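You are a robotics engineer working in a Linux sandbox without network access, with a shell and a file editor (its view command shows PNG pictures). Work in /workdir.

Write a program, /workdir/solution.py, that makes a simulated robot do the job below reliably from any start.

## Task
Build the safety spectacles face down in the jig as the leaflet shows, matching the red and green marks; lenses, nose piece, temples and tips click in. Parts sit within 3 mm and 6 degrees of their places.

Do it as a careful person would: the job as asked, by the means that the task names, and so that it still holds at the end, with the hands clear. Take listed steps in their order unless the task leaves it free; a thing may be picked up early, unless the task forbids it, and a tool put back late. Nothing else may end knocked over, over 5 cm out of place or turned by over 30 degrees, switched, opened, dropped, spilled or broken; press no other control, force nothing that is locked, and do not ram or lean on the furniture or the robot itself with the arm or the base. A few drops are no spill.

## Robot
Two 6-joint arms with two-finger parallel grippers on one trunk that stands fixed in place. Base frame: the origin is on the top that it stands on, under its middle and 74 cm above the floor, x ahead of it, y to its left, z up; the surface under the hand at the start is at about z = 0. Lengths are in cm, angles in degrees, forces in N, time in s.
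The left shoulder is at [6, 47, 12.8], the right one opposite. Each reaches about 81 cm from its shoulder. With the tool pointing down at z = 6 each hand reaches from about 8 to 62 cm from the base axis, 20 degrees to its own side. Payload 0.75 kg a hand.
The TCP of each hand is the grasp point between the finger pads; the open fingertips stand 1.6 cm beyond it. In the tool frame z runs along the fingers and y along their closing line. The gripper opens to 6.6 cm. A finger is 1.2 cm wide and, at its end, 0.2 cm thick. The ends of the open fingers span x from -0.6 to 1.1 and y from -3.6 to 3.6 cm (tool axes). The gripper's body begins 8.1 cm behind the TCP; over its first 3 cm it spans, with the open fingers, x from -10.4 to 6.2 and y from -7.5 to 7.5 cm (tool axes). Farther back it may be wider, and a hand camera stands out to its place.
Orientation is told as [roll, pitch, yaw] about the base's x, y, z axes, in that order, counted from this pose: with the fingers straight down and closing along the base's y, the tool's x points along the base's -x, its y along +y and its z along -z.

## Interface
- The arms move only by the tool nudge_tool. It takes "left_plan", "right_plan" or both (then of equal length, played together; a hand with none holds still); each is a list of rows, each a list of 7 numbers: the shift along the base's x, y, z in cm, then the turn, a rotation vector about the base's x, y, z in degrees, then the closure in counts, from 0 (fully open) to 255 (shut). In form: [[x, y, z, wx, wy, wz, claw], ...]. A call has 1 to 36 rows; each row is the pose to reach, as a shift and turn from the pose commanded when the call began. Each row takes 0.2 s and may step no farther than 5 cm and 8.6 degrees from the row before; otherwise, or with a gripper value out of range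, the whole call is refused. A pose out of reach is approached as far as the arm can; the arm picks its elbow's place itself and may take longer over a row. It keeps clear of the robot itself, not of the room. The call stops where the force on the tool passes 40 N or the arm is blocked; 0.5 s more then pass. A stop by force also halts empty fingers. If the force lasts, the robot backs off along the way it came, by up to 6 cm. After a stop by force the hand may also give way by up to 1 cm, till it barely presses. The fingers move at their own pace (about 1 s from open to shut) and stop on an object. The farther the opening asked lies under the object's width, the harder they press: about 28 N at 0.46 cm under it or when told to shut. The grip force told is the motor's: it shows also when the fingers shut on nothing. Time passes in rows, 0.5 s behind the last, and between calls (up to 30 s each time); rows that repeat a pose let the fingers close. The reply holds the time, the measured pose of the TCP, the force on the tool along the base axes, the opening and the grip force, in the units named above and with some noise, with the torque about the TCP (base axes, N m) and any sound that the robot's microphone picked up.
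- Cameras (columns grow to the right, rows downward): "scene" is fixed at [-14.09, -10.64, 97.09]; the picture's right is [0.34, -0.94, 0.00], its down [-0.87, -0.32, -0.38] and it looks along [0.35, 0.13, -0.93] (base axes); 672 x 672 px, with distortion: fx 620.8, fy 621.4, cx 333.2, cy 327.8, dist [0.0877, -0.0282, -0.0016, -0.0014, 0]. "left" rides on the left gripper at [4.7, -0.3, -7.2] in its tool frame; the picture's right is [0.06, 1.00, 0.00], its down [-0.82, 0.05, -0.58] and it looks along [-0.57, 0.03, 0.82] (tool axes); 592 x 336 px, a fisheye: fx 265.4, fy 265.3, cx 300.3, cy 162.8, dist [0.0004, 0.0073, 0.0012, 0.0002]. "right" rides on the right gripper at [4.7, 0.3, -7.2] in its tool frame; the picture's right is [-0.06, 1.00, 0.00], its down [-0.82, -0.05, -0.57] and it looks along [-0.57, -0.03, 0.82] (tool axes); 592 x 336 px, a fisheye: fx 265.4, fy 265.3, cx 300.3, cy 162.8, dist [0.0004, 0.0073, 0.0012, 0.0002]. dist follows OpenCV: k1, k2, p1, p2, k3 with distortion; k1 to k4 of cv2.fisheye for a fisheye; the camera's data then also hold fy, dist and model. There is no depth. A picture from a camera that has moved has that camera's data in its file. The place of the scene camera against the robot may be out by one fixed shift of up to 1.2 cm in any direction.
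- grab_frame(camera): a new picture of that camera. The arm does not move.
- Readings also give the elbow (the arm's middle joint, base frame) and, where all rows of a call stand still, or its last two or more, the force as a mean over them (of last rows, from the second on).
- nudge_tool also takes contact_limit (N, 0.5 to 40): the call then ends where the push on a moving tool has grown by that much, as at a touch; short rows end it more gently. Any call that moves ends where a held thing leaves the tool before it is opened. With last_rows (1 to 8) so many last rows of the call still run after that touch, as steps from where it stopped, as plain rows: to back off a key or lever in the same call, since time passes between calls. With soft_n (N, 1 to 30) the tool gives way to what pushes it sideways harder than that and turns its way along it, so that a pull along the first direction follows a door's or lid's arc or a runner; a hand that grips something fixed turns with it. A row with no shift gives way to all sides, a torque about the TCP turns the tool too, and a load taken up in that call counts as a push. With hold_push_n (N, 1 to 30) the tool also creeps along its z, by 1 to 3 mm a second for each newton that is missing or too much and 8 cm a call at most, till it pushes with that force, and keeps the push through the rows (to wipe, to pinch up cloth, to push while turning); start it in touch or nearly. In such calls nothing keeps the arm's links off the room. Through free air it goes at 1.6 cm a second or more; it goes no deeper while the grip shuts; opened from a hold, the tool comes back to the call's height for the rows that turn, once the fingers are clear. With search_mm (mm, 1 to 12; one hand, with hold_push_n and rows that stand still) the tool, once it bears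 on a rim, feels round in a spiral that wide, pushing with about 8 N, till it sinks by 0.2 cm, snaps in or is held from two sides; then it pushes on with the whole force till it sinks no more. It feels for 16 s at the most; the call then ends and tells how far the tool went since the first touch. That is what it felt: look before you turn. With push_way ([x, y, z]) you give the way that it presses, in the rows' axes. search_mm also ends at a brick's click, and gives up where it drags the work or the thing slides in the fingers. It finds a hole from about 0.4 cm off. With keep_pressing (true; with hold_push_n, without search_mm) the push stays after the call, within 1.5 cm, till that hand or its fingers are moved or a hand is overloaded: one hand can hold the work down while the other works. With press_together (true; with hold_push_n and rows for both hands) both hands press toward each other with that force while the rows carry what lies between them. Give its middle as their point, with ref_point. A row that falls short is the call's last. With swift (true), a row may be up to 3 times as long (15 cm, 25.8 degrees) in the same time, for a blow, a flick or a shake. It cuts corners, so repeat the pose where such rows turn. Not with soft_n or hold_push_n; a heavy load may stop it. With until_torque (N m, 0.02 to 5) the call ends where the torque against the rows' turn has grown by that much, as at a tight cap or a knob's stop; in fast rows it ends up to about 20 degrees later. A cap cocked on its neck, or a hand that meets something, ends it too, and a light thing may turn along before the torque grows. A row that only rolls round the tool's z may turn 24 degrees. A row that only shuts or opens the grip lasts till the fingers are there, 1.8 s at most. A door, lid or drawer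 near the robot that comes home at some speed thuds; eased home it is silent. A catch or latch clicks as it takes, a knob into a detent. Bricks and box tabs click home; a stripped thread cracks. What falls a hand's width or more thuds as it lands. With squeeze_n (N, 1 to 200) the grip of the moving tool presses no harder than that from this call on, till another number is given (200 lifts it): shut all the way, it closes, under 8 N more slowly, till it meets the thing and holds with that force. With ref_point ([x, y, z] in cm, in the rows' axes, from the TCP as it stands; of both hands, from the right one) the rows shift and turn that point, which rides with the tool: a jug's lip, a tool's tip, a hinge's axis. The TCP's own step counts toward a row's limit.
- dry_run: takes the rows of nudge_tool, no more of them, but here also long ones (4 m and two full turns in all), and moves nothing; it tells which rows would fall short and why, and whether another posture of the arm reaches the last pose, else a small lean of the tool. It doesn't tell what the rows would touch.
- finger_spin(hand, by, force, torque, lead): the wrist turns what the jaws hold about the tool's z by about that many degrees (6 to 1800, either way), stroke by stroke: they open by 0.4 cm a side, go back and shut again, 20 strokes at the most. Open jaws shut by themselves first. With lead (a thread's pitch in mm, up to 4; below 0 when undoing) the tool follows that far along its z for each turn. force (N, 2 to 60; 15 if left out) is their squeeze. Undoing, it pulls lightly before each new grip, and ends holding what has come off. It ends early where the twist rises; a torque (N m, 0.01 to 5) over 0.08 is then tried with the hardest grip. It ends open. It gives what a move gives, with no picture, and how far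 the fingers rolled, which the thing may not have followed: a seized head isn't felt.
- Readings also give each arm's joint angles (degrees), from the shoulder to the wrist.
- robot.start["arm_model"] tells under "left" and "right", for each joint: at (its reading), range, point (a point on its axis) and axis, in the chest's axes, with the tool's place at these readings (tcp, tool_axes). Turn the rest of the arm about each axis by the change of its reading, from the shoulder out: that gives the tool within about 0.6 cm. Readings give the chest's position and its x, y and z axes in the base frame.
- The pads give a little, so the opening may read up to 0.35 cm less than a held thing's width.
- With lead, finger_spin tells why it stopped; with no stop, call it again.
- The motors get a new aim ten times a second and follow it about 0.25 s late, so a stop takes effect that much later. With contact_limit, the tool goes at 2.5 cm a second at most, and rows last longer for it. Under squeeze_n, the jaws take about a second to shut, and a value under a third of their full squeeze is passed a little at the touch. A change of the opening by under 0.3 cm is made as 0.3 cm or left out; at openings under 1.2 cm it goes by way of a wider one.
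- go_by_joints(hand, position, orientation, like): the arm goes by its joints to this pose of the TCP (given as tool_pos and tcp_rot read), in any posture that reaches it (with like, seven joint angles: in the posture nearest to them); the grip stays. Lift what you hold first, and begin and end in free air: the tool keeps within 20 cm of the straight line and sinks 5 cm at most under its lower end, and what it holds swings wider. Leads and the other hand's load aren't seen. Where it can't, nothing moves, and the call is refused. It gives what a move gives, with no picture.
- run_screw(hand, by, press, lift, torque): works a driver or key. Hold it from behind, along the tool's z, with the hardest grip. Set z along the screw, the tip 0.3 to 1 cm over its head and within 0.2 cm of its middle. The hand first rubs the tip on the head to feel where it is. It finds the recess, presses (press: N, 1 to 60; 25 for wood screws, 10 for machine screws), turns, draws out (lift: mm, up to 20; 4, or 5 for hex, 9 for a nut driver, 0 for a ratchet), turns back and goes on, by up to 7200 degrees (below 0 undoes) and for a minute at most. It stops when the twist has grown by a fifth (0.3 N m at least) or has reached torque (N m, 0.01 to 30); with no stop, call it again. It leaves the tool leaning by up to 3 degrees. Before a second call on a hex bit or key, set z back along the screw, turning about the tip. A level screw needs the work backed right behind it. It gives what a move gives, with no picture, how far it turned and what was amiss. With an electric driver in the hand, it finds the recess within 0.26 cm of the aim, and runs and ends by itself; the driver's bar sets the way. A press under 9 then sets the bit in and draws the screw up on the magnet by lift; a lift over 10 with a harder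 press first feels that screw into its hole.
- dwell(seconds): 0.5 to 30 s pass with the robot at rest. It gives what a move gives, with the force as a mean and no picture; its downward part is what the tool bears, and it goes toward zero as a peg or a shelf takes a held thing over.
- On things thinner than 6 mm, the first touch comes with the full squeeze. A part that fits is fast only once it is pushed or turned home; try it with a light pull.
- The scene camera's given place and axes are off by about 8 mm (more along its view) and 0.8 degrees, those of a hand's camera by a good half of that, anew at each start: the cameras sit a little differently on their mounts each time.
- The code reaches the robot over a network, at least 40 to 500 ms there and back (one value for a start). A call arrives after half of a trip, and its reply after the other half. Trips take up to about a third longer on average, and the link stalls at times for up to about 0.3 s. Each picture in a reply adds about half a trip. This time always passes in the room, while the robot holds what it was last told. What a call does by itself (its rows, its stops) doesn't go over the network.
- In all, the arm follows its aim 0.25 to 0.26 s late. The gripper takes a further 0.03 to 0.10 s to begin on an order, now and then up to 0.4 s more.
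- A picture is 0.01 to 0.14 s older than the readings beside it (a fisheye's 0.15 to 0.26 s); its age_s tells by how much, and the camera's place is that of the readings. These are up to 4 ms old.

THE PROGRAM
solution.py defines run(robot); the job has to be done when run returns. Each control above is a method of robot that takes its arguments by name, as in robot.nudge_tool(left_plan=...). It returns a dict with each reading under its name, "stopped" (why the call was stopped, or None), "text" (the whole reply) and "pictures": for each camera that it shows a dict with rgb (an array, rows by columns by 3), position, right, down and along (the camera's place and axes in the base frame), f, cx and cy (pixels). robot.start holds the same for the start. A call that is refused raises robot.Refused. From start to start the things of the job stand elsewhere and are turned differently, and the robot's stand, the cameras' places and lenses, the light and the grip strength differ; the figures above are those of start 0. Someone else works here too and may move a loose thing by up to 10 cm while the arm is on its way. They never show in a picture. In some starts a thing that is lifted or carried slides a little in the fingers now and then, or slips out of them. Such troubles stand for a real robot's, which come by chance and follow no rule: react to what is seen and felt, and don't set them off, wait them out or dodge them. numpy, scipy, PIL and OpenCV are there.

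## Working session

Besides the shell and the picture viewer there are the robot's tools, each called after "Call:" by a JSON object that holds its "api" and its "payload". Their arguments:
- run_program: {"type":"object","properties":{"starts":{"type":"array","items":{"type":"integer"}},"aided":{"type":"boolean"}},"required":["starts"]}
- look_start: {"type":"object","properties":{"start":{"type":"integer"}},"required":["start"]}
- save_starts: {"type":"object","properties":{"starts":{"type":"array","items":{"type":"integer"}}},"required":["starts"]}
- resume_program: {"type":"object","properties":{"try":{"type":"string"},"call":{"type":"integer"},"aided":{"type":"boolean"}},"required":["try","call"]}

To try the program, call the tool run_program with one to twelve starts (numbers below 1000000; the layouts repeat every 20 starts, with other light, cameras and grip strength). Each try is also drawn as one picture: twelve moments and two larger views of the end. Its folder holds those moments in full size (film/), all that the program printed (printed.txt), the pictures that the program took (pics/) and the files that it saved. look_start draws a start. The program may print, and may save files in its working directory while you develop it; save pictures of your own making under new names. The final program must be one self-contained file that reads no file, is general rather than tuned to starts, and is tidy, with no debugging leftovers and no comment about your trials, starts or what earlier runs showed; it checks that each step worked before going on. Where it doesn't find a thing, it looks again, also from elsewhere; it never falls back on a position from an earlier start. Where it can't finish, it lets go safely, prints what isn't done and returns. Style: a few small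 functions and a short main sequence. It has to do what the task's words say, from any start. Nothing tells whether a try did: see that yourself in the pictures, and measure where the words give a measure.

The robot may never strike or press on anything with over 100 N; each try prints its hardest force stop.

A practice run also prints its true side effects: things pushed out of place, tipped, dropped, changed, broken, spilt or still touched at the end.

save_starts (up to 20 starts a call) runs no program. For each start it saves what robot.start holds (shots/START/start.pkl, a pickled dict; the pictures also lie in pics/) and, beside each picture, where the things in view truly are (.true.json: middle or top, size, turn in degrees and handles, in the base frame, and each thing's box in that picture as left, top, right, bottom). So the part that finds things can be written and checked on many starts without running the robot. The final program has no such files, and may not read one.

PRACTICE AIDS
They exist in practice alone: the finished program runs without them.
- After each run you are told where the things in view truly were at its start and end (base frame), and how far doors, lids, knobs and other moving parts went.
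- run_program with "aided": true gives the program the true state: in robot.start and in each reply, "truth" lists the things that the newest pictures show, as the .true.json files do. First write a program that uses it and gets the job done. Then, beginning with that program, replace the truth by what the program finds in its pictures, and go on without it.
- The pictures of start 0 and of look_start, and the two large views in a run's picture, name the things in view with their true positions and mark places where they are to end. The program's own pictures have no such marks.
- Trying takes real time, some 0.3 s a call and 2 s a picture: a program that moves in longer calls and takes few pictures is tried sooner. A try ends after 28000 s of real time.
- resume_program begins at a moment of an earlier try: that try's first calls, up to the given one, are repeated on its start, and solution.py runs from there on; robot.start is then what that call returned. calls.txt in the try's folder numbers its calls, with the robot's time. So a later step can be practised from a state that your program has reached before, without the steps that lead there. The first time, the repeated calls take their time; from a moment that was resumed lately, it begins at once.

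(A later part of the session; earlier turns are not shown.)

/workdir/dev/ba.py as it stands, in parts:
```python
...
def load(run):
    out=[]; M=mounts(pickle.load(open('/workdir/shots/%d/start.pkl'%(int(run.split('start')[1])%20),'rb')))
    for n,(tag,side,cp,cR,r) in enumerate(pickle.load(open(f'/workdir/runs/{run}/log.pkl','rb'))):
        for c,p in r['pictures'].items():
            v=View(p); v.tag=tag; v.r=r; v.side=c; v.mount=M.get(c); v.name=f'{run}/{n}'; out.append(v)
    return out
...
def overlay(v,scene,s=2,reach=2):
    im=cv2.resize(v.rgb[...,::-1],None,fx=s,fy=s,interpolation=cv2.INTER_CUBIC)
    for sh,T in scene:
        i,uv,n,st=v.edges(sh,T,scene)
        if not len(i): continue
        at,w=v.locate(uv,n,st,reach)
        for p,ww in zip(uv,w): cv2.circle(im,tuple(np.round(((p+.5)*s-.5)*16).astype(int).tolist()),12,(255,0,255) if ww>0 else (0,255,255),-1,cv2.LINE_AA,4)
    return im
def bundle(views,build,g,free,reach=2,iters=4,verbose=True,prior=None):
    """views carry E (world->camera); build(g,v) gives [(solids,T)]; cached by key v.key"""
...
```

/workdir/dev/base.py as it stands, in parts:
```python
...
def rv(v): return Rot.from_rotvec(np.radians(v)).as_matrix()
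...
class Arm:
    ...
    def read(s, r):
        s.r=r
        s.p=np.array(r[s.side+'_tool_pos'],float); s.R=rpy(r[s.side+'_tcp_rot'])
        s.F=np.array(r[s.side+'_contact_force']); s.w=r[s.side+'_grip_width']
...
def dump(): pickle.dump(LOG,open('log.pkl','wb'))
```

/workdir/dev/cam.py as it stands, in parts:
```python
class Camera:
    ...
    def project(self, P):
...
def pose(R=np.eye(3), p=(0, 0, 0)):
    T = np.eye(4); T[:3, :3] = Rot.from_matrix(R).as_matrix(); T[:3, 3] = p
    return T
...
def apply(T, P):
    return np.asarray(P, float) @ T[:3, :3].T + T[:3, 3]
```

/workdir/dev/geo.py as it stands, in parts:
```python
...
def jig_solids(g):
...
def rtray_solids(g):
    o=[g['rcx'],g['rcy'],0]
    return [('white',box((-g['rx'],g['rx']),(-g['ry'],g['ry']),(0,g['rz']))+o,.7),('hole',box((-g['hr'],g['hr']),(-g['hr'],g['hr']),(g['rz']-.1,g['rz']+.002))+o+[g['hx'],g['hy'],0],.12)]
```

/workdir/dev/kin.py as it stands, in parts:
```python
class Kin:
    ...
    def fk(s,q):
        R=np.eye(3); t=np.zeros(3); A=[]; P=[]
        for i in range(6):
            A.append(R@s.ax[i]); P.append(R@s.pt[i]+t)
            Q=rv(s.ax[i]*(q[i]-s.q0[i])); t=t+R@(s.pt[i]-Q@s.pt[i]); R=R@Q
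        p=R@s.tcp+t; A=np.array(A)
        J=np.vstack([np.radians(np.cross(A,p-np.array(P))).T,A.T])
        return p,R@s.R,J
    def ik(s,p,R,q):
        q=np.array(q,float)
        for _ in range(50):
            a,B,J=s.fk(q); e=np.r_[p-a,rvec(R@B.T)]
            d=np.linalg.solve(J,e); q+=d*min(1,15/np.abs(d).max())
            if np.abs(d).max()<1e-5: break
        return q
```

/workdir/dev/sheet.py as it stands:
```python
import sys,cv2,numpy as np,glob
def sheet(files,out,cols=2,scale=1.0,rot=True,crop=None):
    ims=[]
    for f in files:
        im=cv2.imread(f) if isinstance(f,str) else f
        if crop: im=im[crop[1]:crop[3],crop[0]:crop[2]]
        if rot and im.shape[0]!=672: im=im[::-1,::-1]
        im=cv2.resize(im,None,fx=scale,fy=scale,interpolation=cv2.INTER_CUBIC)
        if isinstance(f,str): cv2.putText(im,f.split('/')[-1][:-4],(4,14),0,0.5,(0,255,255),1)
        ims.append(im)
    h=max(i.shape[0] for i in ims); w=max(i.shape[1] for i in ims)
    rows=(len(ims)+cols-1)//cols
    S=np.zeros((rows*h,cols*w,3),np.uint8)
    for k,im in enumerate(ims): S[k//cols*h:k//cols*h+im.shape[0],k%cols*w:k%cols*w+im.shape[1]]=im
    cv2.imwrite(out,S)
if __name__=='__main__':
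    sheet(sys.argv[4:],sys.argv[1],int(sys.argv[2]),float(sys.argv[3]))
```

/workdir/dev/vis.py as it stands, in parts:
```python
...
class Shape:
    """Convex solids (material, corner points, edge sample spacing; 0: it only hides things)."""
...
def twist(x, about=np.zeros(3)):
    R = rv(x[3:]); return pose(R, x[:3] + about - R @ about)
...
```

View /tmp/a.png

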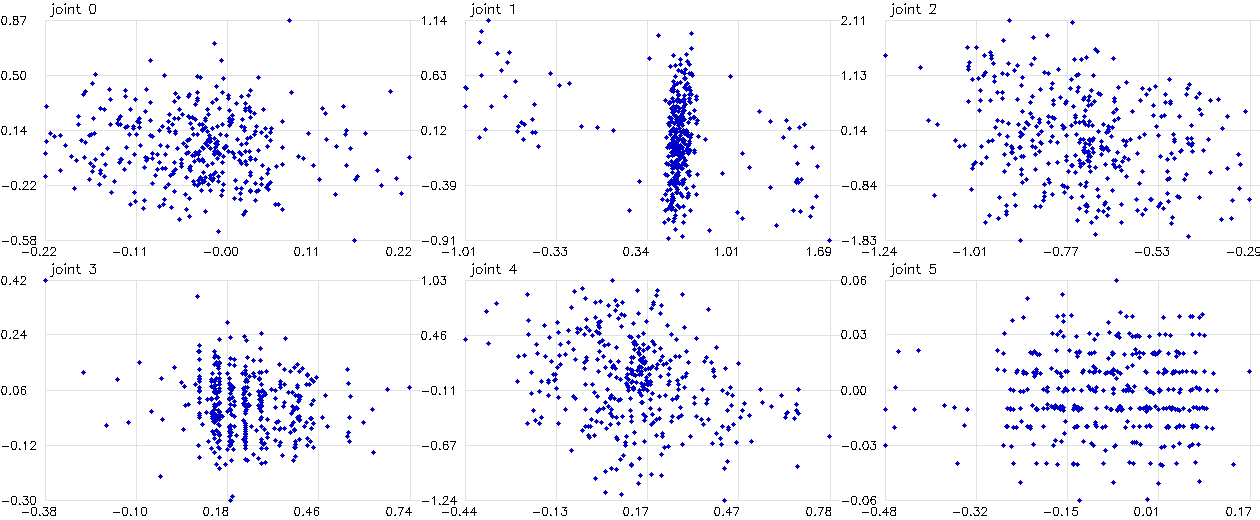

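```bash
cd /workdir; cat > dev/z7.py <<'EOF'
exec(open('/workdir/dev/ba.py').read())
Es=pickle.load(open('/workdir/dev/E2.pkl','rb')); g2=pickle.load(open('/workdir/dev/g2.pkl','rb')); s=pickle.load(open('shots/0/start.pkl','rb'))
V=load('004_start0'); K=Kin(s,'right'); XF=np.array([0.03,-0.33,0.85,-0.18,0.02,-0.27]); x=np.array([0.38,0.2,-0.26,-0.79,0.91,2.27,0.25,-0.05,0.18])
for v in V:
    if v.name in Es: v.E=Es[v.name]
    else:
        Tr=v.T@inv(v.mount); q=K.ik(Tr[:3,3],Tr[:3,:3],K.q0); e=K.fk(q)[2]@x[:6]
        Tt=pose(rv(e[3:])@Tr[:3,:3],Tr[:3,3]+e[:3]+x[6:]-[26,2,0]); v.E=twist(XF)@inv(v.mount)@inv(Tt); v.stiff=100
        v.valid[130:230,230:370]=1
g=dict(g2)
g.update(tw=.45,tt=.2,tz1=6.5,tw2=.3,tt2=.17,tz2=11.8,b0=4.9,b1=5.9,T1x=5,T1y=-17.5,T2x=5,T2y=-22.5,T1p=0,T2p=0,T1r=0,T2r=0,
 ew=.5,et=.35,ea=2.4,eb=2.7,e1x=-1.75,e1z=5.05,e2x=-2.2,e2z=5.15,e3x=-2.6,e3z=4.85,e4x=-2.55,e4z=4.3,E1x=5,E2x=5,E1y=-27.5,E2y=-32.5,E1p=-3,E2p=-3,
 sw=.7,st=.4,sh=2.,wt=.1,w0=.1,w1z=3.6,w2x=-1.9,w2z=3.3,w3x=-2.9,w3z=2.6,w4x=-3.4,w4z=1.3,S1x=-2.5,S2x=-2.5,S1y=-17.5,S2y=-22.5,
 nx=.5,ny=.65,nh=1.1,pw=.25,ph=.55,ax=-.5,ay=.5,spl=20,pt=.14,q0=0.,q1=1.05,q2x=1.2,q2z=1.3,q3x=1.9,q3z=.8,q4x=1.8,q4z=0.,Nx=4.1,Ny=-40.2,Nz=.55,Nyaw=184,Np=-14,Nr=0)
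def plate(P,t): return np.array([(x,y,z) for x,z in P for y in (-t,t)],float)
def temple(g,m):
    w,t=g['tw'],g['tt']
    return [('blue',box((-w,w),(-t,t),(.6,g['b0'])),.3),(m,box((-w,w),(-t,t),(g['b0'],g['b1'])),.15),('blue',np.vstack([box((-w,w),(-t,t),(g['b1'],g['tz1'])),box((-g['tw2'],g['tw2']),(-g['tt2'],g['tt2']),(g['tz2'],))]),.2)]
def tip(g):
    w=g['ew']; P=[(-w,g['ea']),(w,g['eb'])]
    return [('orange',plate([(-w,0),(w,0)]+P,g['et']),.15),('orange',plate(P+[(g['e%dx'%k],g['e%dz'%k]) for k in (1,2,3,4)],g['et']),.15)]
def shield(g):
    w=g['sw']
    return [('clear',box((-w,w),(-g['st'],g['st']),(0,g['sh'])),.15),('clear',plate([(-w,g['w0']),(-w,g['w1z']),(g['w4x'],g['w0'])]+[(g['w%dx'%k],g['w%dz'%k]) for k in (2,3,4)],g['wt']),.15)]
def nose(g):
    S=[('grey',box((-g['nx'],g['nx']),(-g['ny'],g['ny']),(0,g['nh'])),.1),('grey',box((-g['pw'],g['pw']),(-g['pw'],g['pw']),(-g['ph'],0)),.1)]
    P=plate([(0,g['q0']),(0,g['q1'])]+[(-g['q%dx'%k],g['q%dz'%k]) for k in (2,3,4)],g['pt'])@rv([0,0,-g['spl']]).T+[-g['nx']+.03,g['ay'],0]
    return S+[('grey',P*[1,s,1],.1) for s in (1,-1)]
I4=np.eye(4)
def build(g,v=None):
    B=[(jig_solids(g),I4),(rtray_solids(g),I4)]
    for k,m in ((1,'red'),(2,'green')):
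        B+=[(temple(g,m),pose(rv([g['T%dr'%k],g['T%dp'%k],0]),[g['T%dx'%k],g['T%dy'%k],0])),(tip(g),pose(rv([0,g['E%dp'%k],0]),[g['E%dx'%k],g['E%dy'%k],1.43])),(shield(g),pose(p=[g['S%dx'%k],g['S%dy'%k],1.42]))]
    return B+[(nose(g),pose(rv([0,0,g['Nyaw']])@rv([g['Nr'],g['Np'],0]),[g['Nx'],g['Ny'],g['Nz']]))]
free=[k for k in g if k not in g2 and k not in('ax',)]
for reach in (10,8,6,5,4,3,2): g=bundle(V,build,g,free if reach<6 else ['Nx','Ny','Nz','Nyaw'],reach,3,reach<3)
pickle.dump(g,open('/workdir/dev/g4.pkl','wb'))
shp=[(Shape(s),T) for s,T in build(g)]
def cr(v,P,h=45,s=4):
    im=overlay(v,[(a,v.E@T) for a,T in shp],s); u=((v.project(apply(v.E,np.array([P])))[0])*s).astype(int)
    return cv2.copyMakeBorder(im,*[h*s]*4,0)[u[1]:u[1]+2*h*s,u[0]:u[0]+2*h*s]
sheet([cr(V[k],[4.6,-40.2,1]) for k in (11,13,15,16,18)]+[cr(V[8],[4,-32.5,4]),cr(V[6],[-3.5,-22.5,3]),cr(V[0],[5,-22.5,7])],'/tmp/a.png',4,1.)
EOF
time python dev/z7.py
```

```text
rms 0.278 w/n 0.69 tw=0.436(0.002) tt=0.194(0.002) tz1=6.220(0.018) tw2=0.239(0.004) tt2=0.133(0.003) tz2=11.772(0.011) b0=5.033(0.006) b1=6.240(0.008) T1x=4.947(0.007) T1y=-17.536(0.006) T2x=4.926(0.006) T2y=-22.542(0.006) T1p=0.822(0.058) T2p=0.966(0.051) T1r=-0.134(0.047) T2r=-0.161(0.041) ew=0.506(0.001) et=0.306(0.001) ea=2.595(0.007) eb=2.575(0.007) e1x=-1.453(0.010) e1z=5.236(0.010) e2x=-1.985(0.013) e2z=5.264(0.009) e3x=-2.284(0.008) e3z=4.899(0.015) e4x=-2.245(0.008) e4z=4.561(0.011) E1x=5.028(0.004) E2x=5.033(0.003) E1y=-27.525(0.003) E2y=-32.514(0.003) E1p=-4.735(0.094) E2p=-4.794(0.091) sw=0.633(0.003) st=0.391(0.003) sh=2.159(0.007) wt=0.120(0.002) w0=0.333(0.006) w1z=3.624(0.012) w2x=-1.582(0.031) w2z=3.511(0.018) w3x=-2.797(0.014) w3z=2.602(0.020) w4x=-3.388(0.005) w4z=1.185(0.024) S1x=-2.502(0.004) S2x=-2.497(0.004)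 S1y=-17.515(0.004) S2y=-22.529(0.003) nx=0.572(0.003) ny=0.762(0.003) nh=0.904(0.011) pw=0.263(0.036) ph=0.521(0.047) ay=0.572(0.004) spl=18.977(0.128) pt=0.181(0.001) q0=-0.095(0.017) q1=0.906(0.013) q2x=1.091(0.012) q2z=1.326(0.011) q3x=1.919(0.009) q3z=0.812(0.014) q4x=1.853(0.013) q4z=-0.073(0.016) Nx=3.701(0.005) Ny=-40.361(0.004) Nz=0.662(0.011) Nyaw=183.494(0.067) Np=-12.848(0.224) Nr=0.408(0.110)
real	0m17.237s
user	0m24.192s
sys	0m0.356s
```

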